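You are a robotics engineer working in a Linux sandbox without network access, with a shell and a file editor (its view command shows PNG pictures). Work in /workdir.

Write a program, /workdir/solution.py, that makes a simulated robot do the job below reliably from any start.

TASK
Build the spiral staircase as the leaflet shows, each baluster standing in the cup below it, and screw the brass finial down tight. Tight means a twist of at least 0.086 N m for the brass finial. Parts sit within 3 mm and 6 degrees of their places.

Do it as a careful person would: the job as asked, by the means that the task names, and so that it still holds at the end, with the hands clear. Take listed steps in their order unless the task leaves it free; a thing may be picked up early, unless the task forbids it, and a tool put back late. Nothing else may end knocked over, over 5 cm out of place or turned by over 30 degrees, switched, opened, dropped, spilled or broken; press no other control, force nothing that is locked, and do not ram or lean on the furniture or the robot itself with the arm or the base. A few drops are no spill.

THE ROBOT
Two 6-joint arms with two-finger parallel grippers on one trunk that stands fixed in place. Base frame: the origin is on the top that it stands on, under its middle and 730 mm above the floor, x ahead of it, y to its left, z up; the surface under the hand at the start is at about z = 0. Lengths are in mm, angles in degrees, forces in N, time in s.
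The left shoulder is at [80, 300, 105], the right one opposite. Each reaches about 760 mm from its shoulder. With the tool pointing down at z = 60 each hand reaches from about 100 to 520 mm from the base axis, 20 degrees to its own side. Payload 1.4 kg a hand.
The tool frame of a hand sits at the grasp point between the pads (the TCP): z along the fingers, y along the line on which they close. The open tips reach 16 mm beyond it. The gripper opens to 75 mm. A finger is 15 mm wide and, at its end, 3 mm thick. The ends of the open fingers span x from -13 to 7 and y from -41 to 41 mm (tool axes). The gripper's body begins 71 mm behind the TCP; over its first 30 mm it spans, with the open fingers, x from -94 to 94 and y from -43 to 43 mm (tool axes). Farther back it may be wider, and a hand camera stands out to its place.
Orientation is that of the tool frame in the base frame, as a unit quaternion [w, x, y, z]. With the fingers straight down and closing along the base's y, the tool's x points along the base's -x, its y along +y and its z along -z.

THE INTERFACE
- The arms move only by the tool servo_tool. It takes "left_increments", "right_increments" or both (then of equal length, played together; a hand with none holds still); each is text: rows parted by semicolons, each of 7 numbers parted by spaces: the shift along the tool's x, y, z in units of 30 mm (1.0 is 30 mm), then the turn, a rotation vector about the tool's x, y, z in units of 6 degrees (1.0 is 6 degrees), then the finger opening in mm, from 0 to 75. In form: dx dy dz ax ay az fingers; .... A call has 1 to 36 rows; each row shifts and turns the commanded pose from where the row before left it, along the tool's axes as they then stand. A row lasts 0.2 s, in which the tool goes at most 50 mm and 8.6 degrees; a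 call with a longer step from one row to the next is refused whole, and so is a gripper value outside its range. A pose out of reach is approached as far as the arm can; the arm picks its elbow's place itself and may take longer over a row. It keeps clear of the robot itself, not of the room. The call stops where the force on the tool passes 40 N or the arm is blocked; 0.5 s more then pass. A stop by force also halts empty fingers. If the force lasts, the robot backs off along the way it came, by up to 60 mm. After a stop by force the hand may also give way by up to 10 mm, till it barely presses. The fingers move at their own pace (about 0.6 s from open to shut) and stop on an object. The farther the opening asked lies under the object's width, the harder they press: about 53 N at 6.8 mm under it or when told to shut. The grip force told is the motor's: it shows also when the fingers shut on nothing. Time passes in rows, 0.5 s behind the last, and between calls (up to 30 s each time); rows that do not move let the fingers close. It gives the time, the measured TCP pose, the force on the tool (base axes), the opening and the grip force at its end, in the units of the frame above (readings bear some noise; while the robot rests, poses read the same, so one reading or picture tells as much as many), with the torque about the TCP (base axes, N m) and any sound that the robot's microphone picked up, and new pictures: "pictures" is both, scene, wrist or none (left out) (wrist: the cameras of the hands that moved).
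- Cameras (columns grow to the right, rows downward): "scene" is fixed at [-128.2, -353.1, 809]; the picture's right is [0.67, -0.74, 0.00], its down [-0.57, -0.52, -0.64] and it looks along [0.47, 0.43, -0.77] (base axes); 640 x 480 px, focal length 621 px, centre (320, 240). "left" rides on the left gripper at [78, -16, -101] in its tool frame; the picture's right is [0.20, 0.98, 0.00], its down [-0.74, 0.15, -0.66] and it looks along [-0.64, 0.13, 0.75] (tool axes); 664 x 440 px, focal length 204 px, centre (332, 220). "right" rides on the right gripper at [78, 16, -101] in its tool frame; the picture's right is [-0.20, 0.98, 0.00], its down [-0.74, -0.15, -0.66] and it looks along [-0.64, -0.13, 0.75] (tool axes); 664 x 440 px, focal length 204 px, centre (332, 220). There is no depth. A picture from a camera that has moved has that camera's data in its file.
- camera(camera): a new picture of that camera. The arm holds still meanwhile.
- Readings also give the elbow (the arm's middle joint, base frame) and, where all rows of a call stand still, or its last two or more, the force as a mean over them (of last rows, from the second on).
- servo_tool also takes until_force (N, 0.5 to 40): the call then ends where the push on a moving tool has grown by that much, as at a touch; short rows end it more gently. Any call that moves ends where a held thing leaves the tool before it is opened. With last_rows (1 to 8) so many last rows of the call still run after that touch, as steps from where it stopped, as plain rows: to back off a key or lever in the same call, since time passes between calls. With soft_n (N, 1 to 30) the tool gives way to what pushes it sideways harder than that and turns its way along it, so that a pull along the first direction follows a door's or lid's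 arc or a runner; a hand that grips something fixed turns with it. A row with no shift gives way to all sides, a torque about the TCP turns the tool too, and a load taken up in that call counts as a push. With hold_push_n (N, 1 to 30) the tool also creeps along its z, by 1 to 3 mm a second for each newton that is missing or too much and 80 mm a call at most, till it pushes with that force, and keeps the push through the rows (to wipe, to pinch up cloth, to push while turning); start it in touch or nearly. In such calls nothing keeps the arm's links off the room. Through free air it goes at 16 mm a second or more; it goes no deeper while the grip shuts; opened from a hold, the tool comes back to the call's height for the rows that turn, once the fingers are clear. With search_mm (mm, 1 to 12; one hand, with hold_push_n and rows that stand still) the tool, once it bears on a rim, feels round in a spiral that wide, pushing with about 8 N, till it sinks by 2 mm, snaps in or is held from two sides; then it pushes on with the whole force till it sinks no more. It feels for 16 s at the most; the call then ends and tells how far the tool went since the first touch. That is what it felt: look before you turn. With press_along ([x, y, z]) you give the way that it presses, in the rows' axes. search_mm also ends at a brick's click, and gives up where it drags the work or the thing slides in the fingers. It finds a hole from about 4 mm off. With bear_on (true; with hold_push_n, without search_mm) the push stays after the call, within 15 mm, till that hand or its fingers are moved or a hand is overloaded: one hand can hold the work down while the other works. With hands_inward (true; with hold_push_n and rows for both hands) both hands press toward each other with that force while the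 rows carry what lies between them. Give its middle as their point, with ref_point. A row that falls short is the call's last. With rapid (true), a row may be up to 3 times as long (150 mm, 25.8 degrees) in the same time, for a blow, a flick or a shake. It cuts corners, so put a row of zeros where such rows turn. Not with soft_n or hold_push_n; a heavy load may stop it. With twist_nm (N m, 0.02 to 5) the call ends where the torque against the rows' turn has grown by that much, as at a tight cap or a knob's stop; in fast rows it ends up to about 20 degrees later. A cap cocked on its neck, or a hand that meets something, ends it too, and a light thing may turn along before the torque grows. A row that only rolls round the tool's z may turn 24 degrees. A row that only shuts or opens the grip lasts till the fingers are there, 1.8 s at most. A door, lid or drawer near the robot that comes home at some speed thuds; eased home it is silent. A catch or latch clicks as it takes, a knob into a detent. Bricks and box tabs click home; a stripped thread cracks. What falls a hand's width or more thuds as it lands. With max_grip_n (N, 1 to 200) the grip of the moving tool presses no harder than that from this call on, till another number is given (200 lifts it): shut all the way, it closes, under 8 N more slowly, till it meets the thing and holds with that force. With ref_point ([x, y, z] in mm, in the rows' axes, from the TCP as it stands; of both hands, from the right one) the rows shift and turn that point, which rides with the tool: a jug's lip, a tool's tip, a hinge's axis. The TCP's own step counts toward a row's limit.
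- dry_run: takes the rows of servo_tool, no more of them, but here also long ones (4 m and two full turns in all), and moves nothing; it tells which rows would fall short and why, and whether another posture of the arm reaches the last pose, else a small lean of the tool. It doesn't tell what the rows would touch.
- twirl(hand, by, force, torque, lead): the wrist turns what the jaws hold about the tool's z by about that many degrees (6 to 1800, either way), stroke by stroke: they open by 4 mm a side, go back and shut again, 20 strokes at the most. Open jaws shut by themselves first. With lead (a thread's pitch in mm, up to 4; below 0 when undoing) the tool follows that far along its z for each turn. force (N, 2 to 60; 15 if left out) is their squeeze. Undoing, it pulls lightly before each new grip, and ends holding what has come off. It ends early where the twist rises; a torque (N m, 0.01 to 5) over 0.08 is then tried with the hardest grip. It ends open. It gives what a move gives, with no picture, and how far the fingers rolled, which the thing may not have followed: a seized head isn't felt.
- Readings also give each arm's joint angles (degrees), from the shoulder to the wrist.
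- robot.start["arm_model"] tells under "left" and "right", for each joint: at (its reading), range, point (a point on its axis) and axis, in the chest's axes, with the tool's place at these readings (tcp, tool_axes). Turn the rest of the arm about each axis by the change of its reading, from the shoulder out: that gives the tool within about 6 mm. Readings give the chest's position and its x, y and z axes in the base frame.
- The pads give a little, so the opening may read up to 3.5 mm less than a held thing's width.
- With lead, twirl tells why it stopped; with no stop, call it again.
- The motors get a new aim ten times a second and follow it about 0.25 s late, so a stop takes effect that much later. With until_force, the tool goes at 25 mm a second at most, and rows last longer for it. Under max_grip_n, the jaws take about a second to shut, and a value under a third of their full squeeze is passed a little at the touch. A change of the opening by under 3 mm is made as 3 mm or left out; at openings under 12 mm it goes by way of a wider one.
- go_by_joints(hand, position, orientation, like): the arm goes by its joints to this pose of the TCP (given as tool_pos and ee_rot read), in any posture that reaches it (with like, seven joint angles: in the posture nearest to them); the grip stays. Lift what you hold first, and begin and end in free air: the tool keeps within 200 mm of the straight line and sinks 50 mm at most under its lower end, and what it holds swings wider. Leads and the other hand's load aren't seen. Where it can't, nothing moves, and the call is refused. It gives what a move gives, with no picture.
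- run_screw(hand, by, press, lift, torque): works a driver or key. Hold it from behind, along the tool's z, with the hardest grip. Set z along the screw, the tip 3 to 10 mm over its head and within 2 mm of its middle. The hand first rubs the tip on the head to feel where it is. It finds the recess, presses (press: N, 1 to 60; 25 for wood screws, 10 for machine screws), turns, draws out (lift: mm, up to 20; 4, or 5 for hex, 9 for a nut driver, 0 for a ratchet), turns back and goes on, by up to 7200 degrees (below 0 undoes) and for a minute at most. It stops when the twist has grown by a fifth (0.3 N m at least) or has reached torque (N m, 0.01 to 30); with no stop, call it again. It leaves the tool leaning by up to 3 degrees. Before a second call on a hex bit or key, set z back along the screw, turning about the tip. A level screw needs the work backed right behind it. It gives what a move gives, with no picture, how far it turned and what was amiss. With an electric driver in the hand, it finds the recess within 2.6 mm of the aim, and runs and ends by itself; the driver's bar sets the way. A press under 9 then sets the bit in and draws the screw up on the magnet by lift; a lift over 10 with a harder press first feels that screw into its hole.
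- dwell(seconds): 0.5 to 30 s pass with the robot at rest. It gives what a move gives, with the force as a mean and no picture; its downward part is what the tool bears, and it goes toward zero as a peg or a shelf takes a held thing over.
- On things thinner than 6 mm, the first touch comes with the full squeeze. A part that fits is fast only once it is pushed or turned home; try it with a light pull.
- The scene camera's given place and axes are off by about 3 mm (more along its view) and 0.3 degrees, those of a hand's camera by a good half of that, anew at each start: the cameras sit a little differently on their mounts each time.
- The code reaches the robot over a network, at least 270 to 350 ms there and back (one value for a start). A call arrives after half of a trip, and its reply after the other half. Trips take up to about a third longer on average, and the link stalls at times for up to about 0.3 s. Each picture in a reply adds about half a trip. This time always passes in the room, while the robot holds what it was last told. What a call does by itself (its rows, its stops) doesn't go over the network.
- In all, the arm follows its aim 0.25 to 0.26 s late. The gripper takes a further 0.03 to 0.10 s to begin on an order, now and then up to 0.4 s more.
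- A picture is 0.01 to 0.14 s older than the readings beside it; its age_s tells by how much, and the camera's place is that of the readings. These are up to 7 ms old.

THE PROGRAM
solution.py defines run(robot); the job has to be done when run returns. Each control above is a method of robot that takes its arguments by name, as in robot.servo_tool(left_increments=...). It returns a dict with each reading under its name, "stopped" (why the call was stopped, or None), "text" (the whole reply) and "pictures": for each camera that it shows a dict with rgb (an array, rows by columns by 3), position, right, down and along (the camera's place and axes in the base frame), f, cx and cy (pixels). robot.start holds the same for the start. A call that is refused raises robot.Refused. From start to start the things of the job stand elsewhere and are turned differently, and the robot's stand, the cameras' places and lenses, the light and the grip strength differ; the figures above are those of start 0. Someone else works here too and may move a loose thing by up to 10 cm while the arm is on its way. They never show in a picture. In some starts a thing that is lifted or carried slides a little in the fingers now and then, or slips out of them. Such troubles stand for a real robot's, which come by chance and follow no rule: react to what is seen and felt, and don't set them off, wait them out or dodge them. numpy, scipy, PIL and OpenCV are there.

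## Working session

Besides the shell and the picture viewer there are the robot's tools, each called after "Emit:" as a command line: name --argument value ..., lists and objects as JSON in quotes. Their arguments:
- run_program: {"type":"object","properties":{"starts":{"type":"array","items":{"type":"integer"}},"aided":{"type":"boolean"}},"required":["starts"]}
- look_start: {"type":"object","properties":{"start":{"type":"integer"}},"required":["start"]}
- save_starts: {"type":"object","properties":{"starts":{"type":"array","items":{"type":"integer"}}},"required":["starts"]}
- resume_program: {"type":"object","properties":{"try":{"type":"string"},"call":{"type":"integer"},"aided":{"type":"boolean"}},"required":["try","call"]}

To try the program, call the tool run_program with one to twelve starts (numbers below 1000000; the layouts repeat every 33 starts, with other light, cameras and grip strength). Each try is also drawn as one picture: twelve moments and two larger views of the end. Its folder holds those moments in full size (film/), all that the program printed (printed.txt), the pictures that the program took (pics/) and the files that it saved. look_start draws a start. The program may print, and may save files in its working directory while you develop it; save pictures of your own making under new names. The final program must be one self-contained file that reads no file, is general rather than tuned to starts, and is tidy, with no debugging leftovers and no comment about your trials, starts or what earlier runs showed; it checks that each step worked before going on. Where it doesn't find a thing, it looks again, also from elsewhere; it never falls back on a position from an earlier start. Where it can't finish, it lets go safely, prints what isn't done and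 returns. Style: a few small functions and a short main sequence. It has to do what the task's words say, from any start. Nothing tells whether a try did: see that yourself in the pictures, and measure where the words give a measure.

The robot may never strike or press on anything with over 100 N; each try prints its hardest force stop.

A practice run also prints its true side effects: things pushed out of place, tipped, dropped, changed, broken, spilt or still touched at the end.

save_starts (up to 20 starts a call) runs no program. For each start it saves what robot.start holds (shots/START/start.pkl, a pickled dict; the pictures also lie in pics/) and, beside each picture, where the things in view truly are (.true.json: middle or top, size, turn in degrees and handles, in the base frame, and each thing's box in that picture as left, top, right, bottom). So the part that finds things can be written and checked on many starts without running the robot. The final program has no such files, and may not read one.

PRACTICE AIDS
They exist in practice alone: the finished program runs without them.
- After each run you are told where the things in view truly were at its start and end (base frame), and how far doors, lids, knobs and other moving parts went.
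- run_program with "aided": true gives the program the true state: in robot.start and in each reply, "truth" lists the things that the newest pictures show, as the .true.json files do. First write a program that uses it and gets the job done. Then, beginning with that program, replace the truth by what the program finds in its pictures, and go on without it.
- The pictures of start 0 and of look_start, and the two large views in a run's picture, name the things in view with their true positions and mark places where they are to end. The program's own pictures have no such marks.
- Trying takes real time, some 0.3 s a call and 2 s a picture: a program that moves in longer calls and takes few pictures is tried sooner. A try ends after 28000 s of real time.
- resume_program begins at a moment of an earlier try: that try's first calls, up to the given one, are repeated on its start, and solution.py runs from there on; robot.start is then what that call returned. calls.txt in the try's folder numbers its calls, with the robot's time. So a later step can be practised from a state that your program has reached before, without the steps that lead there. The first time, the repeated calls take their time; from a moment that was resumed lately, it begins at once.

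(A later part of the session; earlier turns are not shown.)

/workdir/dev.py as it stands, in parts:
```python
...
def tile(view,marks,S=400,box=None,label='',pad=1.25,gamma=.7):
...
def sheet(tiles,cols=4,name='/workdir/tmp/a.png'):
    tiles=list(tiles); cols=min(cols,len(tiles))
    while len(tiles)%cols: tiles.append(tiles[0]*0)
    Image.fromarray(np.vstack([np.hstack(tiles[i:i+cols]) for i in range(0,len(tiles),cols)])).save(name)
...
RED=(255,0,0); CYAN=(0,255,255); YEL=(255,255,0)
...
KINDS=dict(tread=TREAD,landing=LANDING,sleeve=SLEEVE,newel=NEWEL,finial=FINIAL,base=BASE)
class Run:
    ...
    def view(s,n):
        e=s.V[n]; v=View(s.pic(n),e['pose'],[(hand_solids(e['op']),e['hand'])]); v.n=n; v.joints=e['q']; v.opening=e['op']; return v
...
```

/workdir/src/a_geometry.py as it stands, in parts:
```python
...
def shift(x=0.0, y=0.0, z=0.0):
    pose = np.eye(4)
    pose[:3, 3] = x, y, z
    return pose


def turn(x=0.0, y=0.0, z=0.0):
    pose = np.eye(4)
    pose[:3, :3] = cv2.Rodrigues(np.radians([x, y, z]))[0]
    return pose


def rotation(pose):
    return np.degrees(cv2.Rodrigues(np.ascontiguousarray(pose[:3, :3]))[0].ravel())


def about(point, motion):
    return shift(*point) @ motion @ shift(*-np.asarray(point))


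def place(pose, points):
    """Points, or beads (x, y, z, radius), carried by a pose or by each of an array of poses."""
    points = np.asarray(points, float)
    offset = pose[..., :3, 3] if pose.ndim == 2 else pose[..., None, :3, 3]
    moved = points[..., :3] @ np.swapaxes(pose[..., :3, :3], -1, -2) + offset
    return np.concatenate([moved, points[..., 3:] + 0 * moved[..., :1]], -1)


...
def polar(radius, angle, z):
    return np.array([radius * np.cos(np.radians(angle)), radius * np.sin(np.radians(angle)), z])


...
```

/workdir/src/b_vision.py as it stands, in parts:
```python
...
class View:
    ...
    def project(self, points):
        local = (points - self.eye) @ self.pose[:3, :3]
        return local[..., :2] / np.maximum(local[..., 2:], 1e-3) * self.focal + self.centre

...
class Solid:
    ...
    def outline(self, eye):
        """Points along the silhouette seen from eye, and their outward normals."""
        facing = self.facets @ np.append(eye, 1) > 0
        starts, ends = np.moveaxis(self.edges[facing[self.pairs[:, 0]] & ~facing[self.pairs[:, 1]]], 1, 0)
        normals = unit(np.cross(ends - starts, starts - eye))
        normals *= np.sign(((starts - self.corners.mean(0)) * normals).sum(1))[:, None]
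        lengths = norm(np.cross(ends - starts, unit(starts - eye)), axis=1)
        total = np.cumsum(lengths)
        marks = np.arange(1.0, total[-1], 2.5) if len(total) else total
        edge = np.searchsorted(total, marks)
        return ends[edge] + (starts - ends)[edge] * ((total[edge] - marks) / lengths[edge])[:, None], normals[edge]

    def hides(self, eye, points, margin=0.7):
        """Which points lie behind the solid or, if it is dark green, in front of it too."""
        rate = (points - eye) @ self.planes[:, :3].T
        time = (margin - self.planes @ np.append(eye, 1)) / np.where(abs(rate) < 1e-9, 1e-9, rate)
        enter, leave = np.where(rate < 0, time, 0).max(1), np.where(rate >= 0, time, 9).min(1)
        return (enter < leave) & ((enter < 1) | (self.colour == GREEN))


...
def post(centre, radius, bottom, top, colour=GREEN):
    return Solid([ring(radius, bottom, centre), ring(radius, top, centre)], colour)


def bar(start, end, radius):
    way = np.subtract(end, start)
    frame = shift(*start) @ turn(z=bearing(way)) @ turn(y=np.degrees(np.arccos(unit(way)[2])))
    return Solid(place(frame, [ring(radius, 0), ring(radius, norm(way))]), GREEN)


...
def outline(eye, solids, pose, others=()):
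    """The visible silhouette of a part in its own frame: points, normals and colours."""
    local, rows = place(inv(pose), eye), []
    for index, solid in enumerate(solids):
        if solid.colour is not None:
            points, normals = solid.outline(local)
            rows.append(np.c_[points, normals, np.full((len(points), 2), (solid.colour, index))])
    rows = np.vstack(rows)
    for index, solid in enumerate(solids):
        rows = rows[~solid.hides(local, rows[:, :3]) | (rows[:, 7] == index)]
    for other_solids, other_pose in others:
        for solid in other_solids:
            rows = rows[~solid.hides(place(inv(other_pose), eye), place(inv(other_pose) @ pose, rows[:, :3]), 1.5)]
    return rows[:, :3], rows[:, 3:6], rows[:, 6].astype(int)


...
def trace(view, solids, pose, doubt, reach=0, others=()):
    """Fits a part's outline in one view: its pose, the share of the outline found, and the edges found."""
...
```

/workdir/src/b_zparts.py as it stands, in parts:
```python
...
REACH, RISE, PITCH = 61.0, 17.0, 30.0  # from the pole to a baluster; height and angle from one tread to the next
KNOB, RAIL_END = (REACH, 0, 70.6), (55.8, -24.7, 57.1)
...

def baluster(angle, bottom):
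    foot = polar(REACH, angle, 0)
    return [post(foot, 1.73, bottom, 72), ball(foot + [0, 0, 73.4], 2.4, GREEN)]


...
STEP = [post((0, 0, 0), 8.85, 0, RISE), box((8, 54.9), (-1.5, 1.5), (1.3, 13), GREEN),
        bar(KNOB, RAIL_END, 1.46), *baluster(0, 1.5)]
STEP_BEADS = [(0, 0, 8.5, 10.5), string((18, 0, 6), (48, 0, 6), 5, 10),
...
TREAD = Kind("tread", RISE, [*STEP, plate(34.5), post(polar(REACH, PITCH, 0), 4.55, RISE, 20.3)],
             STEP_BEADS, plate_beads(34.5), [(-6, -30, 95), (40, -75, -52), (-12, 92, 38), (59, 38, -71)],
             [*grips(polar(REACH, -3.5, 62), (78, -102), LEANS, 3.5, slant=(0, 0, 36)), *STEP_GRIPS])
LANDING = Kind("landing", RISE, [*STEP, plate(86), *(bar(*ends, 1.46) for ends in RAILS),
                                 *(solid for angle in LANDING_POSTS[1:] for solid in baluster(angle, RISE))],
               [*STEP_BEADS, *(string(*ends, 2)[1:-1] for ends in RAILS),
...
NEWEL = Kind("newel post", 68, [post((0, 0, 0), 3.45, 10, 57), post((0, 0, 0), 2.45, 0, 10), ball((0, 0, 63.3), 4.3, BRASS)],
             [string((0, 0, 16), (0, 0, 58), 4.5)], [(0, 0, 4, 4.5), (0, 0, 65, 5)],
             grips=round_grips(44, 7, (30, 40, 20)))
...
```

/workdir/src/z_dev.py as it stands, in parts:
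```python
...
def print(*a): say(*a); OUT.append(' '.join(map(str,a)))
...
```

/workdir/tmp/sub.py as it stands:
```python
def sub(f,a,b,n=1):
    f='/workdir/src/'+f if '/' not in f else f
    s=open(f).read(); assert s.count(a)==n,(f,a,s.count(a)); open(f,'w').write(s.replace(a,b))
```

View /workdir/tmp/a.png

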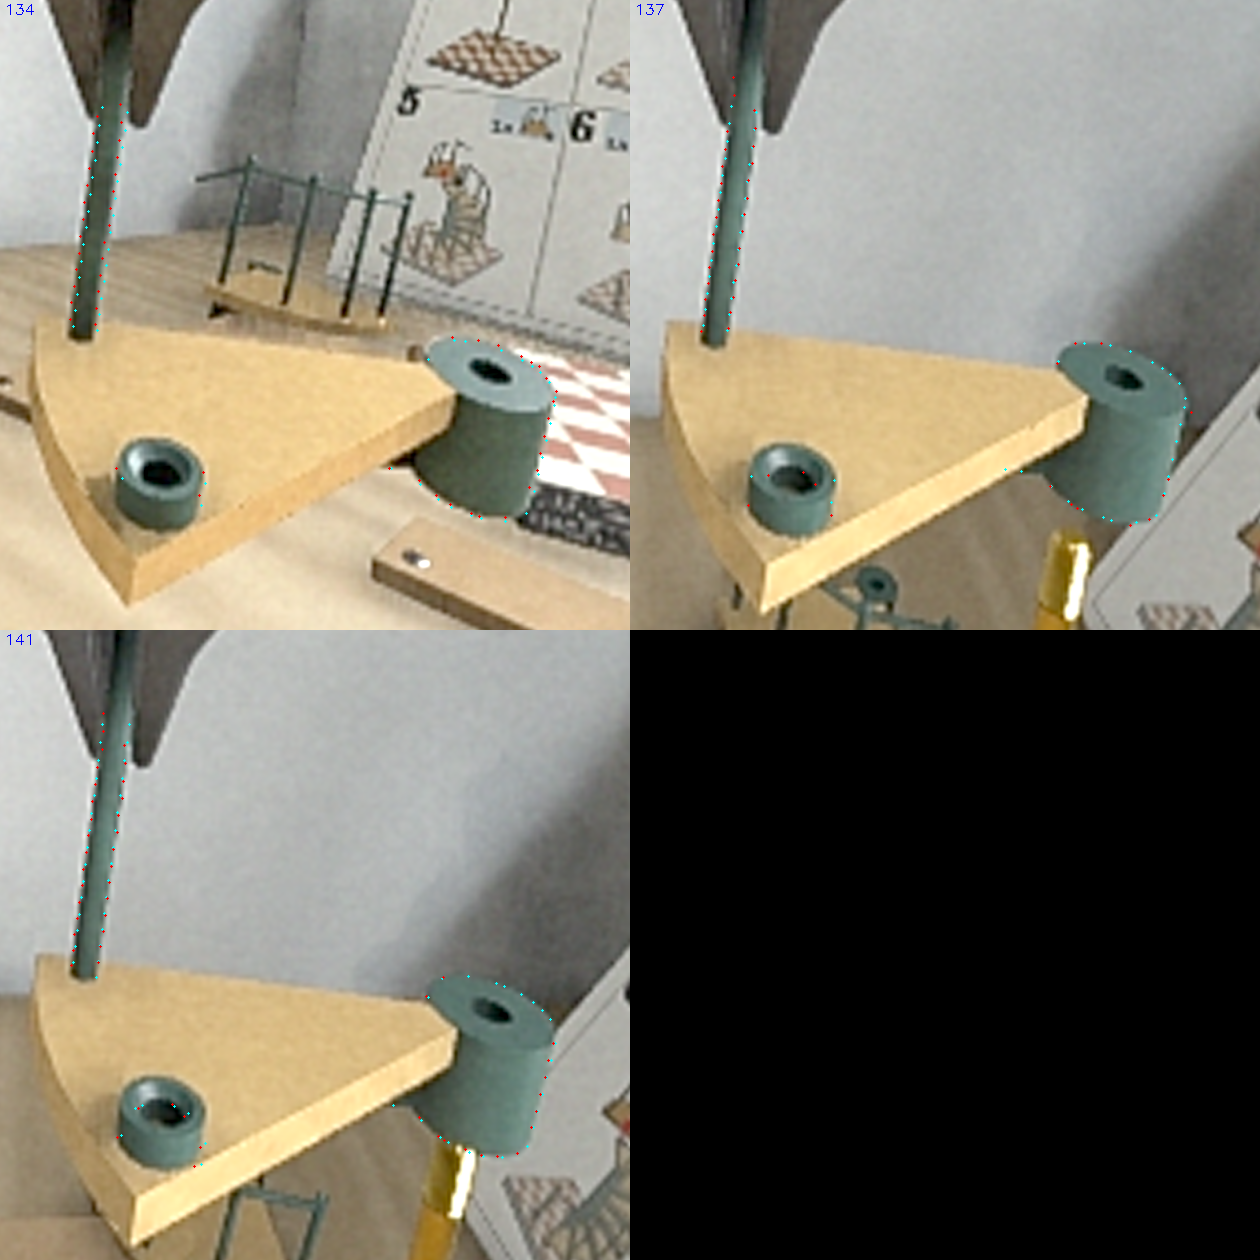

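```bash
cd /workdir; grep -v refit runs/027_start7/log.txt | sed -n '/STEP 2/,$p' | cut -c1-200 | head -36; echo; sed -n '/STEP 1/,$p' runs/027_start14/log.txt | cut -c1-200 | head -16
```

```text
 135   357 STEP 2 tread cpu 26 mem 186
 135   357 take  left tread@[357.  -5.   6.] 78/35
 149   398    took hand[ 0.5 -0.1  0.8][0.7 0.2 0.7] w2.8 Lt0.89
 149   398 STEP 2 tread cpu 29 mem 186
 149   398 thread   30.0
 154   414    sight [ -0.1  -0.5 215.2] a29.4 hand[0.5 0.6 0.6][ 0.9 -0.  -0. ] w2.8 lag[-0.3  0.1 -0.3] Lt0.82 Lr0.85 base [396.2 113.2] T[396 115 109] y-91 t0
 156   418    sight [ -0.8   1.2 208.6] a30.1 hand[0.5 0.7 0.6][ 1.   0.  -0.1] w2.8 lag[-0.1 -0.3 -0.8] Lt0.78 Lr0.91 base [395.1 113.7] T[396 115 109] y-91 t0
 159   426    sight [ -0.8  -0.5 208.4] a30.1 hand[0.5 0.7 0.7][ 1.  -0.  -0.2] w2.8 lag[-0.5  0.7 -0.4] Lt0.78 Lr0.92 base [393.8 113.7] T[396 115 109] y-91 t0
 161   434    sight [ -2.3  -0.4 203.7] a31.0 hand[ 0.3 -0.1  0.9][0.8 0.2 0.5] w2.8 lag[0.1 2.1 9.8] Lt0.82 Lr0.96 base [393.  114.7] T[396 115 109] y-91 t0
 165   445    sight [ -1.6   0.2 211.2] a31.0 hand[0.4 0.2 0.7][0.9 0.2 0.5] w2.8 lag[ 0.9 -0.7 -0.5] Lt0.81 Lr0.93 base [392.8 113.3] T[396 115 109] y-91 t0
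 167   449    sight [ -4.6   4.7 211.3] a30.6 hand[0.4 0.5 0.5][0.5 0.5 0.9] w2.8 lag[ 0.7 -0.2  0.9] Lt0.82 Lr0.93 base [390.  115.6] T[396 115 109] y-91 t0
 169   453    sight [ -3.5   1.7 207.9] a29.6 hand[0.5 0.3 0.7][0.2 0.1 0.4] w2.8 lag[ 1.1 -0.3  0.1] Lt0.79 Lr0.97 base [388.8 115.4] T[396 115 109] y-91 t0
 174   471    sight [ -2.5   0.9 203.2] a30.5 hand[ 0.4 -0.1  0.8][0.7 0.2 0.6] w2.8 lag[-0.4  2.1  9.6] Lt0.80 Lr0.93 base [389.1 116.5] T[396 115 109] y-91 t0
 178   482    sight [ -3.2   3.9 212. ] a30.2 hand[0.5 0.1 0.7][0.6 0.  0.4] w2.8 lag[ 0.1 -0.7 -0.7] Lt0.80 Lr0.96 base [386.7 116.9] T[396 115 109] y-91 t0
 180   486    sight [  1.7  -0.6 208.1] a30.7 hand[0.2 0.7 0.5][1.5 0.7 1. ] w2.8 lag[-0.5  0.1  0.4] Lt0.82 Lr0.94 base [386.9 117.3] T[396 115 109] y-91 t0
 182   493    sight [  1.6   0.2 193. ] a29.4 hand[0.4 0.3 0.8][0.8 0.1 0.2] w2.8 lag[-0.4 -0.2 -0.8] Lt0.81 Lr1.00 base [385.6 118.5] T[396 115 109] y-91 t0
 182   493 lower  [384.1 118.   13.4] ..
 184   508 set_home  0.0
 185   508    sight [ 9.4 -6.8  6.7] a-1.9 hand[0.4 0.3 1.1][ 0.8  0.2 -0. ] w2.8 lag[-0.  -0.4 -0.2] Lt0.87 Lb0.91 base [395.4 113.2] T[396 115 109] y-91 t0
 187   512    sight [10.7 -5.8  3.5] a2.4 hand[ 0.4 -1.4  1.7][ 1.1 -0.   0.4] w2.8 lag[-8.8  1.1 -2. ] Lt0.90 Lb1.00 base [395.8 113.3] T[396 115 109] y-91 t0
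 189   516    sight [10.8 -4.6  2.4] a0.4 hand[ 0.6 -0.9  0.9][ 0.9 -0.   1.1] w2.8 lag[-9.2  2.1 -2.2] Lt0.85 Lb1.00 base [396.  114.2] T[396 115 109] y-91 t0
 191   523    sight [11.1 -4.1  1.3] a0.0 hand[ 0.5 -1.3  0.9][ 0.9 -0.1  1.3] w2.8 lag[-9.3  0.1  5.9] Lt0.87 Lb1.00 base [396.3 113.4] T[396 115 109] y-91 t0
 193   528    sight [11.  -4.3  4. ] a-0.2 hand[ 0.6 -1.2  0.8][ 0.8 -0.1  1.3] w2.9 lag[-9.4  1.1 -0.8] Lt0.88 Lb1.00 base [396.3 113.5] T[396 115 109] y-91 t0
 195   534    sight [10.8 -4.7  1.3] a0.0 hand[ 0.5 -1.5  1. ][ 0.8 -0.1  1.5] w2.9 lag[-10.    1.    5.9] Lt0.85 Lb1.00 base [395.5 113.3] T[396 115 109] y-91 t0
 197   539    sight [10.4 -6.4  4.7] a-0.4 hand[ 0.4 -2.7  1.9][ 1.1 -0.1  1.2] w2.9 lag[-8.7  1.3 -0.5] Lt0.83 Lb1.00 base [396.2 113.1] T[396 115 109] y-91 t0
 199   546    sight [10.4 -6.7  3.1] a0.4 hand[ 0.3 -4.   2.5][1.3 0.  1.5] w2.9 lag[-9.9  1.6  8.5] Lt0.80 Lb1.00 base [395.8 112.5] T[396 115 109] y-91 t0
 201   551    sight [11.  -4.5  1.6] a0.5 hand[ 0.4 -2.2  1.2][1.2 0.3 2.1] w2.9 lag[-9.3  2.8 -1.8] Lt0.85 Lb1.00 base [396.1 113.1] T[396 115 109] y-91 t0
 203   558    sight [11.1 -3.7  1.4] a0.2 hand[ 0.4 -2.2  1. ][1.1 0.5 2.5] w2.9 lag[-9.6  1.4  7.7] Lt0.83 Lb1.00 base [396.5 113.9] T[396 115 109] y-91 t0
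 207   568    accept False [11.8 -6.4  1.4] [ 1.2 -0.  -2.9] tread [355.5 104.5  52.4] y-169 T[356  97  49] y-172 t17 Lt0.69 Lb1.00
 207   568 STEP 2 tread cpu 34 mem 186
 207   568 restage   ..
 209   580 take  left tread@[450.  -5.   5.] 78/40
 222   644    took hand[ 0.7  1.5 -0.2][-0.8  0.2 -0.4] w2.9 Lt0.94
 222   644 put_down  left [ 163.  -121.4    2.8]
 232   676 STEP 2 tread cpu 95 mem 186
 232   676 restage   ..

  90   226 STEP 1 newel post cpu 27 mem 185
  90   226 take  left newel@[247.  70.   5.] 0/40
  94   252    refit True newel [244.5  70.2  38.4] y26 T[242  70  39] y-90 t0 lag[-1.4  0.  -2.3] Lf0.80 Rf0.85 Lf0.74 Ln0.71
  96   257    refit True newel [245.5  69.7  37.8] y28 T[242  70  39] y-90 t0 lag[ 0.1  1.4 -0.7] Ln0.79
  98   261    refit True newel [243.   68.2  39.9] y29 T[242  70  39] y-90 t0 lag[-0.4  0.8 -1.4] Ln0.67
 104   280    took hand[-0.  -0.3  4.7][-0.3 -0.6  0.3] w6.7 Ln0.71
 104   280 STEP 1 newel post cpu 27 mem 185
 104   280 thread   85.0
 108   290    sight [-0.8 -2.  20.6] a84.9 hand[-0.1 -0.3  4.9][-0.6 -0.7  0.4] w6.7 lag[-1.1  0.4 -1.1] Ln0.88 Lb1.00 base [393.8 121.4] T[389 121 109] y-90 t0
 110   295    sight [-0.3 -1.  14.2] a84.9 hand[-0.3 -0.1  4.3][ 0.1 -0.7  0.4] w6.7 lag[-0.6 -0.  -0.5] Ln0.67 Lb1.00 base [393.9 121.4] T[389 121 109] y-90 t0
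 112   299    sight [ 0.4 -0.8 11.3] a84.8 hand[-0.7 -0.4  1.4][-0.3 -1.2  0.5] w6.7 lag[-0.2 -0.  -0.6] Ln0.86 Lb1.00 base [394.  121.7] T[389 121 109] y-90 t0
 114   306    sight [ 2.1  1.8 -1. ] a85.1 hand[-1.1 -0.4 -0.9][-0.3 -1.5  0.5] w6.7 lag[ 1.5 -1.9  2.2] Ln0.80 Lb1.00 base [393.7 121.3] T[389 121 109] y-90 t0
 117   312    accept False [ 1.7  2.2 -0.1] [ 0.4 -0.7 85.1] newel [337.3 138.3  48.2] y-4 T[338 138  48] y-124 t5 Ln0.87 Lb1.00
 117   312 STEP 1 newel post cpu 28 mem 185
 117   312 restage   (newel@[338. 138.  14.])
 119   321 Trouble: neither hand can get at a newel post.
```

```bash
cd /workdir; grep -v refit runs/027_start25/log.txt | sed -n '/STEP 1/,$p' | sed 's/ T\[.*t0$//' | cut -c1-190 | head -75
```

```text
  86   212 STEP 1 newel post cpu 24 mem 182
  86   212 take  left newel@[238. 264.   4.] ~0/30
 100   264    took hand[ 1.5  0.1 -0.5][ 0.4 -0.2  0.3] w6.8 Ln0.83
 100   264 STEP 1 newel post cpu 25 mem 182
 100   264 thread   160.0
 103   272    sight [-0.8  0.6 22.5] a160.2 hand[3.2 0.  1. ][-0.3 -1.   0.5] w6.6 lag[ 0.1  0.8 -0.5] Ln0.95 Lb0.87 base [352.4 323.6]
 107   284    sight [-0.  -1.1 15. ] a160.2 hand[ 2.5 -0.1 -0.2][-0.2 -1.5  0.6] w6.6 lag[1.  0.7 1.2] Ln0.94 Lb0.86 base [352.8 323.5]
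 111   295    sight [-2.6 -0.6 16.6] a160.3 hand[3.9 0.1 0.1][ 0.3 -2.3  0.8] w6.6 lag[0.9 0.2 1.3] Ln1.00 Lb0.90 base [352.4 322.9]
 115   310    sight [-2.2  0.3  0.3] a159.9 hand[ 3.5  0.2 -0.1][ 0.4 -2.4  0.9] w6.6 lag[ 1.9 -0.9  1.5] Ln1.00 Lb0.88 base [352.3 322.5]
 118   316    accept True [-1.1  0.3 -1.6] [  2.8  -0.2 159.8] newel [370.1 381.3  47. ] y-19 T[377 383  48] y-130 t0 Ln0.92 Lb0.88
 118   316 STEP 2 tread cpu 26 mem 182
 118   316 take  left tread@[317. 588.   3.] -102/35
 133   362    took hand[ 0.1  1.3 -0.3][-0.2  0.7 -0.4] w3.2 Lt0.98
 133   362 STEP 2 tread cpu 30 mem 182
 133   362 thread   5.0
 136   372    sight [  0.7   0.6 217. ] a5.5 hand[-0.4  2.   0.3][-0.7  1.4  0.1] w3.2 lag[-0.9  0.3  0.1] Lt0.65 Lr0.91 base [351.7 322. ]
 139   380    sight [  0.4   1.2 209.9] a5.7 hand[0.  2.9 1.3][-0.4  1.1  0.9] w3.2 lag[-0.1 -0.2  0.1] Lt0.58 Lr0.98 base [351.8 321.7]
 143   392    sight [  0.2   0.  207.1] a4.3 hand[ 0.5  1.5 -0. ][-1.9  0.5  0.3] w3.2 lag[-0.3 -0.3 -0.4] Lt0.71 Lr0.98 base [352.6 322.2]
 145   399    sight [ -0.3   0.4 194.6] a4.1 hand[0.1 2.  1.2][-2.9  0.9 -0.4] w3.2 lag[-0.6 -0.3 -0. ] Lt0.68 Lr0.98 base [351.7 321.7]
 145   399 lower  [351.4 321.3  13.7] ..
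 147   414 set_home  0.0
 148   414    sight [-0.   0.2  5.3] a-0.2 hand[ 0.5  0.3 -0.3][-3.2  0.3 -1.1] w3.2 lag[-0.8  1.3  0.7] Lt0.92 Lb0.00 base [352.3 323.7]
 150   420    sight [0.1 0.  0.5] a-0.3 hand[ 0.4  0.4 -0.4][-3.1  0.4 -1.1] w3.2 lag[0.2 0.  2.7] Lt0.89 Lb0.00 base [352.6 323.5]
 153   426    accept True [-0.2 -0.5  0.1] [-2.6  0.6 -0.3] tread [337.2 349.4  50.2] y106 T[342 352  50] y105 t2 Lt0.92 Lb1.00
 153   426 STEP 3 tread cpu 33 mem 182
 153   426 take  left tread@[265.  94.   3.] 78/50
 170   477    took hand[ 0.7 -0.2 -1.7][-0.   0.1 -0.9] w2.8 Lt0.80
 170   477 STEP 3 tread cpu 36 mem 182
 170   477 thread   105.0
 174   491    sight [  1.1   0.2 199.9] a105.4 hand[ 0.6 -0.4 -1.6][ 0.1  0.4 -0.5] w2.8 lag[-0.9  0.7  0.6] Lt0.85 Lr0.70 base [352.6 323.4]
 176   495    sight [  0.7  -0.7 192.5] a104.9 hand[ 0.6 -0.6 -1.5][ 0.1  0.3 -0.4] w2.8 lag[-0.2  0.6  0.2] Lt0.85 Lr0.73 base [352.5 323.1]
 178   503    sight [  0.4   0.3 176. ] a104.6 hand[ 0.6 -0.7 -1.4][-0.2  0.4 -0.5] w2.8 lag[-0.5 -0.1  0. ] Lt0.90 Lr0.85 base [352.5 322.8]
 178   503 lower  [352.  322.8  31. ] ..
 180   520 set_home  80.0
 181   520    sight [1.3 0.4 7.7] a79.6 hand[ 0.6 -1.2 -1.4][-0.9  0.3  0. ] w3.0 lag[ 0.1  0.1 -0.6] Lt0.82 Lt0.65 base [353.4 322.7]
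 183   526    sight [ 0.6 -0.1  0.6] a80.3 hand[ 0.5 -1.2 -1.4][ 0.7  0.2 -0.1] w3.0 lag[-1.   0.1  2.5] Lt0.86 Lt0.86 base [352.7 322.7]
 186   532    accept False [0.4 0.4 0.6] [-0.4  2.2 79.8] tread [331.3 300.5  66.5] y-143 T[337 302  67] y-144 t2 Lt0.84 Lt0.98
 186   532 STEP 3 tread cpu 40 mem 182
 186   532 turn_home   tread@[352. 324.  31.]
 186   532 take  left tread@[352. 324.  31.] -102/5 7.0
 198   570    took hand[ 0.7 -0.   0.3][ 0.3 -0.5  0.1] w3.0 Lt0.86
 199   570    sight [-0.4  0.6  7.7] a79.3 hand[ 0.7 -0.1  0.3][ 0.3 -0.6  0.1] w3.0 lag[-0.  -0.8 -0.7] Lt0.86 Lt0.60 base [352.6 323.1]
 199   570 lower  [352.6 323.1  29.4] ..
 201   581 set_home  0.0
 202   581    sight [0.3 0.4 6.8] a-0.3 hand[0.6 0.6 0.7][ 0.8 -0.3 -0.2] w3.0 lag[-0.1 -0.3  1.3] Lt0.90 Lt1.00 base [353.  322.8]
 204   587    sight [0.3 0.3 0.6] a-0.2 hand[0.3 1.  1. ][ 1.2 -0.  -0.4] w3.2 lag[-0.5 -0.   2.5] Lt0.90 Lt1.00 base [352.8 322.1]
 207   593    accept True [-0.1  0.4  1. ] [-0.4  1.4 -0.4] tread [325.5 337.6  68.2] y138 T[331 341  67] y136 t2 Lt0.81 Lt0.90
 207   593 STEP 4 tread cpu 45 mem 182
 207   593 take  left tread@[447. 196.   5.] 78/40
 222   638    took hand[1.  0.2 0.9][ 0.1 -0.2 -0.7] w2.8 Lt0.95
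 222   638 STEP 4 tread cpu 48 mem 182
 222   638 thread   85.0
 225   648    sight [  1.4  -0.8 180.4] a85.0 hand[1.  0.2 1. ][-0.2 -0.3 -1. ] w2.8 lag[-0.3  1.1 -1.6] Lt0.88 Lr1.02 base [352.6 322.5]
 229   660    sight [ -0.    0.2 175.8] a85.0 hand[1.  0.3 0.9][ 0.4 -0.1 -0.8] w2.8 lag[-0.4 -0.7  0.9] Lt0.93 Lr1.00 base [352.7 321.9]
 231   667    sight [ -0.5   0.1 159.6] a84.8 hand[1.1 0.1 1. ][ 0.1 -0.3 -1.3] w2.8 lag[-0.6  0.7  0.1] Lt0.91 Lr0.97 base [351.3 322.8]
 231   667 lower  [351.8 322.6  47.6] ..
 233   680 set_home  45.0
 234   680    sight [-0.1 -0.5  9.6] a45.1 hand[ 1.  -0.7  1.4][ 0.5 -0.4 -0.9] w2.8 lag[ 0.7  0.5 -0. ] Lt0.87 Lt0.76 base [352.  323.4]
 236   687    sight [-0.1  0.1  0.9] a46.6 hand[ 1.  -0.6  1.1][ 0.5 -0.3 -0.3] w2.8 lag[-0.2 -1.1  4.6] Lt0.89 Lt0.92 base [352.4 322.5]
 239   694    accept False [-1.3  0.4  1.4] [ 0.7  2.4 46.5] tread [330.2 301.6  82.9] y-146 T[335 303  84] y-147 t2 Lt0.81 Lt0.86
 239   694 STEP 4 tread cpu 51 mem 182
 239   694 turn_home   tread@[352. 323.  47.]
 239   694 take  left tread@[352. 323.  47.] -102/5 7.0
 250   728    took hand[ 1.1 -1.4  2.5][-1.  -2.6 -0.1] w2.8 Lt0.88
 251   728    sight [0.6 0.3 8.8] a45.4 hand[ 1.2 -1.3  2.6][-0.9 -2.9 -0. ] w2.8 lag[ 0.3  0.3 -1.9] Lt0.88 Lt0.84 base [352.4 323.2]
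 251   728 lower  [352.4 323.2  46.9] ..
 252   736 set_home  0.0
 253   736 Trouble: the base is not where it should be.
 253   736 steady  left
 256   743 steady  right
 257   745 STEP 4 tread cpu 56 mem 182
 257   745 relocate 
 267   771 search  tread [304.  335.6  95.5]
 285   822    found; missing []
 285   822    found; missing []
```

```bash
cd /workdir; export OMP_NUM_THREADS=1 OPENBLAS_NUM_THREADS=1; python - <<'E' 2>&1 | cut -c1-220
from dev import *
np.set_printoptions(precision=1,suppress=True,linewidth=200)
R=Run('027_start14')
out=[]
for n in (98,104,108,112,114,117):
    v=R.view((n,'left')); e=[e for e in R.T if e['n']==v.n and e['kind']=='newel'][0]
    v.pose=e['vpose']
    po,sh,ed=trace(v,NEWEL.solids,e['prior'],[2]*6,8)
    p,nr,c=outline(v.eye,NEWEL.solids,po,v.hand)
    print(n,sh,len(p),rotation(inv(e['prior'])@po),(inv(e['prior'])@po)[:3,3], place(inv(e['prior']),v.eye),[(t['centre'],t['tilt']) for t in R.V[v.n]['truth'] if 'newel' in t['name']],place(po,(0,0,34)))
    out.append(tile(v,[(place(po,NEWEL.corners),None),(v.project(place(po,p)),CYAN),(ed[1],RED)],420,label=n))
sheet(out,3)
E
```

```text
98 0.6666666666666666 60 [-0.8  0.2  0.4] [-3.1 -0.6  1.9] [-128.9  -14.1   78.7] [([242.0, 70.0, 39.0], 0)] [243.1  68.2  39.9]
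104 0.7083333333333334 24 [-0.3 -0.6  0.3] [-0.  -0.3  4.7] [-125.2  -14.6   71.2] [([243.0, 68.0, 85.0], 1)] [243.7  66.6  90.5]
108 0.88 25 [-0.3 -0.6  0.3] [-0.4 -0.   0.4] [-124.6  -14.    67.6] [([333.0, 141.0, 64.0], 5)] [333.2 140.7  69.3]
112 0.7333333333333333 31 [-0.3 -0.5 -0.3] [-2.6 -0.5 -3.3] [-124.1  -13.5   68.6] [([335.0, 140.0, 58.0], 5)] [332.7 139.8  59.3]
114 0.5769230769230769 23 [0.4 0.3 0.2] [-1.1  0.1  7.8] [-123.1  -13.7   72.2] [([338.0, 138.0, 48.0], 5)] [336.4 138.   57.4]
117 0.8148148148148148 54 [ 0.4 -3.3  1.3] [5.4 0.8 1.4] [-136.3  -11.6  107.9] [([338.0, 138.0, 48.0], 5)] [340.3 138.3  48.7]
```

View /workdir/tmp/a.png

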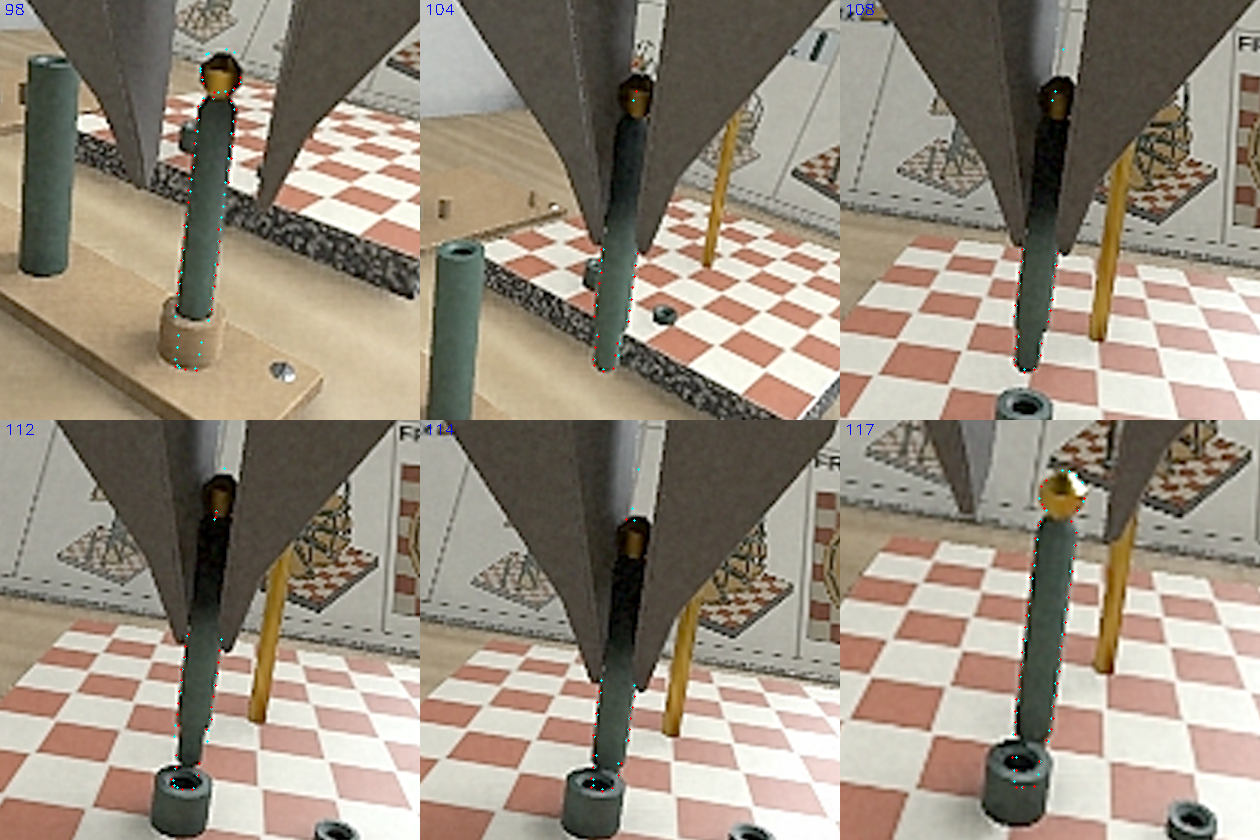

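```bash
cd /workdir
cat tmp/sub.py; cat > tmp/t6.py <<'E'
import sys; sys.path.insert(0,'/workdir')
from dev import *
np.set_printoptions(precision=1,suppress=True,linewidth=200)
dice=np.random.default_rng(1); allsd=[]; t0=time.time()
for name in sys.argv[1:]:
    R=Run(name); txt=[l.split() for l in open(R.dir+'/log.txt')]
    groups=[]
    for l in txt:
        if l[2]=='took': groups.append([int(l[0])])
        if l[2]=='sight' and groups and len(groups[-1])<5: groups[-1].append(int(l[0]))
    for g in groups:
        T=[[e for e in R.T if e['n']==(n,'left') and e['kind'] in('tread','landing')][:1] for n in g]
        if not all(T): continue
        nominal=inv(T[0][0]['hand'])@T[0][0]['prior']; rows=[]
        for n,(e,) in zip(g,T):
            v=R.view((n,'left')); v.pose=e['vpose']; K=KINDS[e['kind']]
            for k in range(3):
                prior=e['hand']@nominal@shift(*dice.normal(0,1,3)*(k>0))@about((61,0,62),turn(*dice.normal(0,[2.5,.5,.5])*(k>0)))
                po,sh,ed=trace(v,K.solids,prior,[2]*6,8)
                d=inv(e['hand']@nominal)@po; rows.append([*d[:3,3],*rotation(d),sh*10])
        rows=np.array(rows); allsd.append(rows.std(0)); print(name[4:],g[0],len(g),'mean',rows.mean(0),'sd',rows.std(0),'rx',rows[:,3].min().round(1),rows[:,3].max().round(1))
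np.set_printoptions(precision=2);print(np.mean(allsd,0),time.time()-t0)
E
export OMP_NUM_THREADS=1 OPENBLAS_NUM_THREADS=1; python tmp/t6.py 027_start0 027_start3 027_start25 027_start7 | cut -c1-200
```

```text
def sub(f,a,b,n=1):
    f='/workdir/src/'+f if '/' not in f else f
    s=open(f).read(); assert s.count(a)==n,(f,a,s.count(a)); open(f,'w').write(s.replace(a,b))
start0 137 5 mean [ 0.8 -0.   0.1  0.3 -0.1 -0.3  8.8] sd [0.1 0.2 0.1 0.6 0.1 0.1 0.6] rx -1.6 0.9
start0 166 5 mean [ 0.5  0.   1.4  0.6  0.2 -0.6  8.9] sd [0.  0.4 0.1 1.3 0.1 0.4 1. ] rx -3.4 1.5
start0 199 5 mean [ 0.9  0.6  0.6  1.1 -0.1 -0.3  8.1] sd [0.1 0.2 0.1 0.4 0.2 0.3 1.1] rx 0.2 1.6
start3 134 4 mean [ 0.5  0.   0.6  0.1  0.  -0.   8.1] sd [0.1 0.3 0.1 1.5 0.2 0.1 0.5] rx -4.6 1.3
start3 182 1 mean [ 0.5 -0.4 -0.3 -0.6  0.4 -0.2  9.1] sd [0.  0.  0.  0.  0.  0.  0.1] rx -0.6 -0.5
start25 133 5 mean [ 0.1  1.5 -0.1 -1.9  0.8 -0.2  7.3] sd [0.3 0.9 1.6 2.5 0.3 1.3 1.2] rx -5.6 3.3
start25 170 5 mean [ 0.6 -0.6 -1.5 -0.2  0.4 -0.4  8.4] sd [0.1 0.4 0.1 1.  0.1 0.3 0.3] rx -3.1 0.8
start25 198 4 mean [ 0.8  1.  -0.1  2.2 -0.7 -0.   7.6] sd [0.3 0.3 2.2 1.4 0.5 0.2 0.4] rx 1.2 5.5
start25 222 5 mean [ 1.   0.2  0.9  0.3 -0.1 -0.7  9. ] sd [0.  0.1 0.1 0.4 0.1 0.4 0.5] rx -0.3 1.1
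start25 250 2 mean [ 1.3 -1.   2.6 -0.5 -2.9 -0.1  7.2] sd [0.1 0.1 0.2 0.2 0.2 0.1 0.4] rx -0.9 -0.1
start25 297 1 mean [ 0.8  1.   1.3  0.4 -0.3  0.2  7.3] sd [0.  0.  0.  0.1 0.  0.  0.2] rx 0.3 0.5
start25 351 4 mean [0.6 0.7 2.1 0.8 0.1 0.1 7.1] sd [0.4 0.5 1.5 2.2 0.5 0.3 0.4] rx -4.6 6.1
start7 149 5 mean [0.5 0.3 0.8 0.7 0.  0.2 8.2] sd [0.1 0.5 0.3 0.7 0.2 0.4 0.4] rx -2.0 1.0
start7 222 1 mean [ 0.7  1.4 -0.1 -1.  -0.1 -0.8  9.4] sd [0.1 0.2 0.1 0.5 0.3 0.4 0.2] rx -1.6 -0.5
start7 246 1 mean [ 0.7  0.5 -0.8  1.2  0.6 -0.4  9.5] sd [0.  0.1 0.2 0.2 0.1 0.  0.1] rx 0.9 1.5
start7 267 1 mean [ 0.8  1.1 -1.2 -0.2 -0.6 -0.3  9.1] sd [0.5 0.6 1.4 0.4 0.1 0.1 0.3] rx -0.7 0.3
start7 291 1 mean [ 1.1  0.7  2.3  0.4 -0.2  0.1  9.1] sd [0.  0.  0.  0.1 0.  0.1 0.1] rx 0.2 0.6
start7 315 1 mean [ 0.1  0.5  2.   0.6  0.7 -0.4  9.5] sd [0.  0.  0.  0.1 0.  0.  0. ] rx 0.6 0.7
start7 336 1 mean [ 0.6 -0.8  0.7 -0.3 -0.   0.4  9.8] sd [0.2 0.1 0.2 0.3 0.6 0.1 0.1] rx -0.6 0.0
start7 358 1 mean [ 0.3 -1.   0.6 -0.4 -0.2 -0.2  8.9] sd [0.6 0.8 1.5 1.8 0.6 0.2 0.2] rx -2.8 1.4
start7 380 1 mean [ 0.8 -0.4 -0.9  0.2 -0.1 -0.   9.8] sd [0.  0.  0.  0.  0.1 0.  0. ] rx 0.2 0.2
start7 402 1 mean [ 0.1  0.1 -0.3  0.6  0.5 -0.5  9.7] sd [0.  0.  0.  0.  0.  0.  0.1] rx 0.6 0.7
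start7 423 1 mean [ 0.9  0.4  1.9 -0.9 -0.2  0.2  9.9] sd [0.1 0.1 0.2 0.2 0.2 0.1 0.1] rx -1.1 -0.8
start7 445 1 mean [ 0.1 -1.4  0.3 -0.8 -0.3 -0.1  8.9] sd [1.  1.2 2.5 1.6 0.7 0.2 0.2] rx -2.7 1.3
start7 468 1 mean [ 0.8 -0.   0.4  0.1 -0.1 -0.   9.8] sd [0.  0.  0.  0.1 0.  0.  0. ] rx 0.0 0.2
[0.17 0.28 0.51 0.71 0.22 0.21 0.34] 4.690320253372192
```

```bash
cd /workdir; export OMP_NUM_THREADS=1 OPENBLAS_NUM_THREADS=1; python - <<'E'
import sys; sys.path.insert(0,'tmp')
from sub import sub
sub('b_vision.py',"marks = np.arange(1.0, total[-1], 2.5) if len(total) else total","marks = np.arange(0.7, total[-1], np.clip(norm(eye) / 100, 1.5, 2.5)) if len(total) else total")
sub('b_vision.py',"rows = rows[~solid.hides(local, rows[:, :3]) | (rows[:, 7] == index)]","rows = rows[~solid.hides(local, rows[:, :3], -0.2 if solid.colour is None else 0.7) | (rows[:, 7] == index)]")
sub('b_vision.py',"def hides(self, eye, points, margin=0.7):","def hides(self, eye, points, margin):")
sub('b_zparts.py','''def baluster(angle, bottom):
    foot = polar(REACH, angle, 0)
    return [post(foot, 1.73, bottom, 72),''','''def baluster(angle):
    foot = polar(REACH, angle, 0)
    return [post(foot, 1.73, RISE, 72),''')
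sub('b_zparts.py',"bar(KNOB, RAIL_END, 1.46), *baluster(0, 1.5)]","post((REACH, 0, 0), 1.73, 1.5, 13), bar(KNOB, RAIL_END, 1.46), *baluster(0)]")
sub('b_zparts.py',"baluster(angle, RISE)","baluster(angle)")
E
python tmp/t6.py 027_start0 027_start3 027_start25 027_start7 | cut -c1-200 | awk 'NR<=13 || /^\[/'
```

```text
start0 137 5 mean [ 0.8 -0.1  0.2  0.5 -0.1 -0.2  8.7] sd [0.  0.2 0.1 0.4 0.1 0.2 0.7] rx -0.2 0.9
start0 166 5 mean [ 0.5  0.2  1.4  1.4  0.1 -0.9  8.7] sd [0.  0.3 0.1 0.2 0.1 0.1 1.1] rx 1.1 1.8
start0 199 5 mean [ 0.9  0.6  0.6  1.1 -0.1 -0.1  8.1] sd [0.1 0.1 0.1 0.3 0.2 0.2 1.3] rx 0.8 1.6
start3 134 4 mean [ 0.6  0.1  0.7 -0.5 -0.   0.1  8.1] sd [0.1 0.2 0.1 0.1 0.1 0.  0.5] rx -0.7 -0.4
start3 182 1 mean [ 0.6 -0.5 -0.3 -0.4  0.3 -0.   9. ] sd [0. 0. 0. 0. 0. 0. 0.] rx -0.5 -0.4
start25 133 5 mean [ 0.1  1.9  0.1 -1.1  0.8  0.   7.1] sd [0.2 0.7 1.5 1.3 0.3 0.2 1.1] rx -2.1 3.0
start25 170 5 mean [ 0.6 -0.5 -1.5  0.5  0.4 -0.2  8.2] sd [0.1 0.1 0.1 0.3 0.1 0.2 0.2] rx 0.0 1.0
start25 198 4 mean [ 0.9  0.9 -0.5  1.9 -0.9  0.2  7.9] sd [0.3 0.2 2.5 1.7 0.6 0.3 0.4] rx 0.8 5.0
start25 222 5 mean [ 1.   0.2  0.9  0.5  0.  -0.4  9. ] sd [0.  0.1 0.  0.2 0.1 0.2 0.3] rx 0.0 0.8
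start25 250 2 mean [ 1.5 -0.7  2.7 -0.5 -3.4  0.1  6.9] sd [0.  0.1 0.  0.1 0.1 0.  0.1] rx -0.7 -0.3
start25 297 1 mean [ 0.6  0.8  0.9  0.2 -0.1  0.1  6. ] sd [0.  0.1 0.1 0.  0.  0.  0.1] rx 0.2 0.3
start25 351 4 mean [0.5 0.5 1.8 0.8 0.  0.1 6.1] sd [0.5 0.4 1.2 1.6 0.6 0.3 0.5] rx -1.0 5.8
start7 149 5 mean [ 0.5  0.1  0.8  0.7 -0.   0.2  8.3] sd [0.1 0.5 0.2 0.3 0.1 0.2 0.4] rx 0.2 1.0
[0.12 0.19 0.37 0.39 0.19 0.11 0.34] 4.916899919509888
```

```bash
cd /workdir; export OMP_NUM_THREADS=1 OPENBLAS_NUM_THREADS=1; python - <<'E' 2>&1 | cut -c1-200
from dev import *
np.set_printoptions(precision=1,suppress=True,linewidth=200)
R=Run('027_start25'); out=[]
ns=[e['n'][0] for e in R.T if e['kind']=='tread' and e['n'][0]>351][:1]
for n in (139,198,250,297,351,ns[0]):
    v=R.view((n,'left')); e=[e for e in R.T if e['n']==v.n and e['kind']=='tread'][0]
    v.pose=e['vpose']
    po,sh,ed=trace(v,TREAD.solids,e['prior'],[2]*6,8)
    p,nr,c=outline(v.eye,TREAD.solids,po,v.hand)
    out.append(tile(v,[(v.project(place(po,p)),CYAN),(ed[1],RED)],420,label='%d %.2f'%(n,sh),pad=1.1))
sheet(out,3)
E
```

```text
(no output)
```

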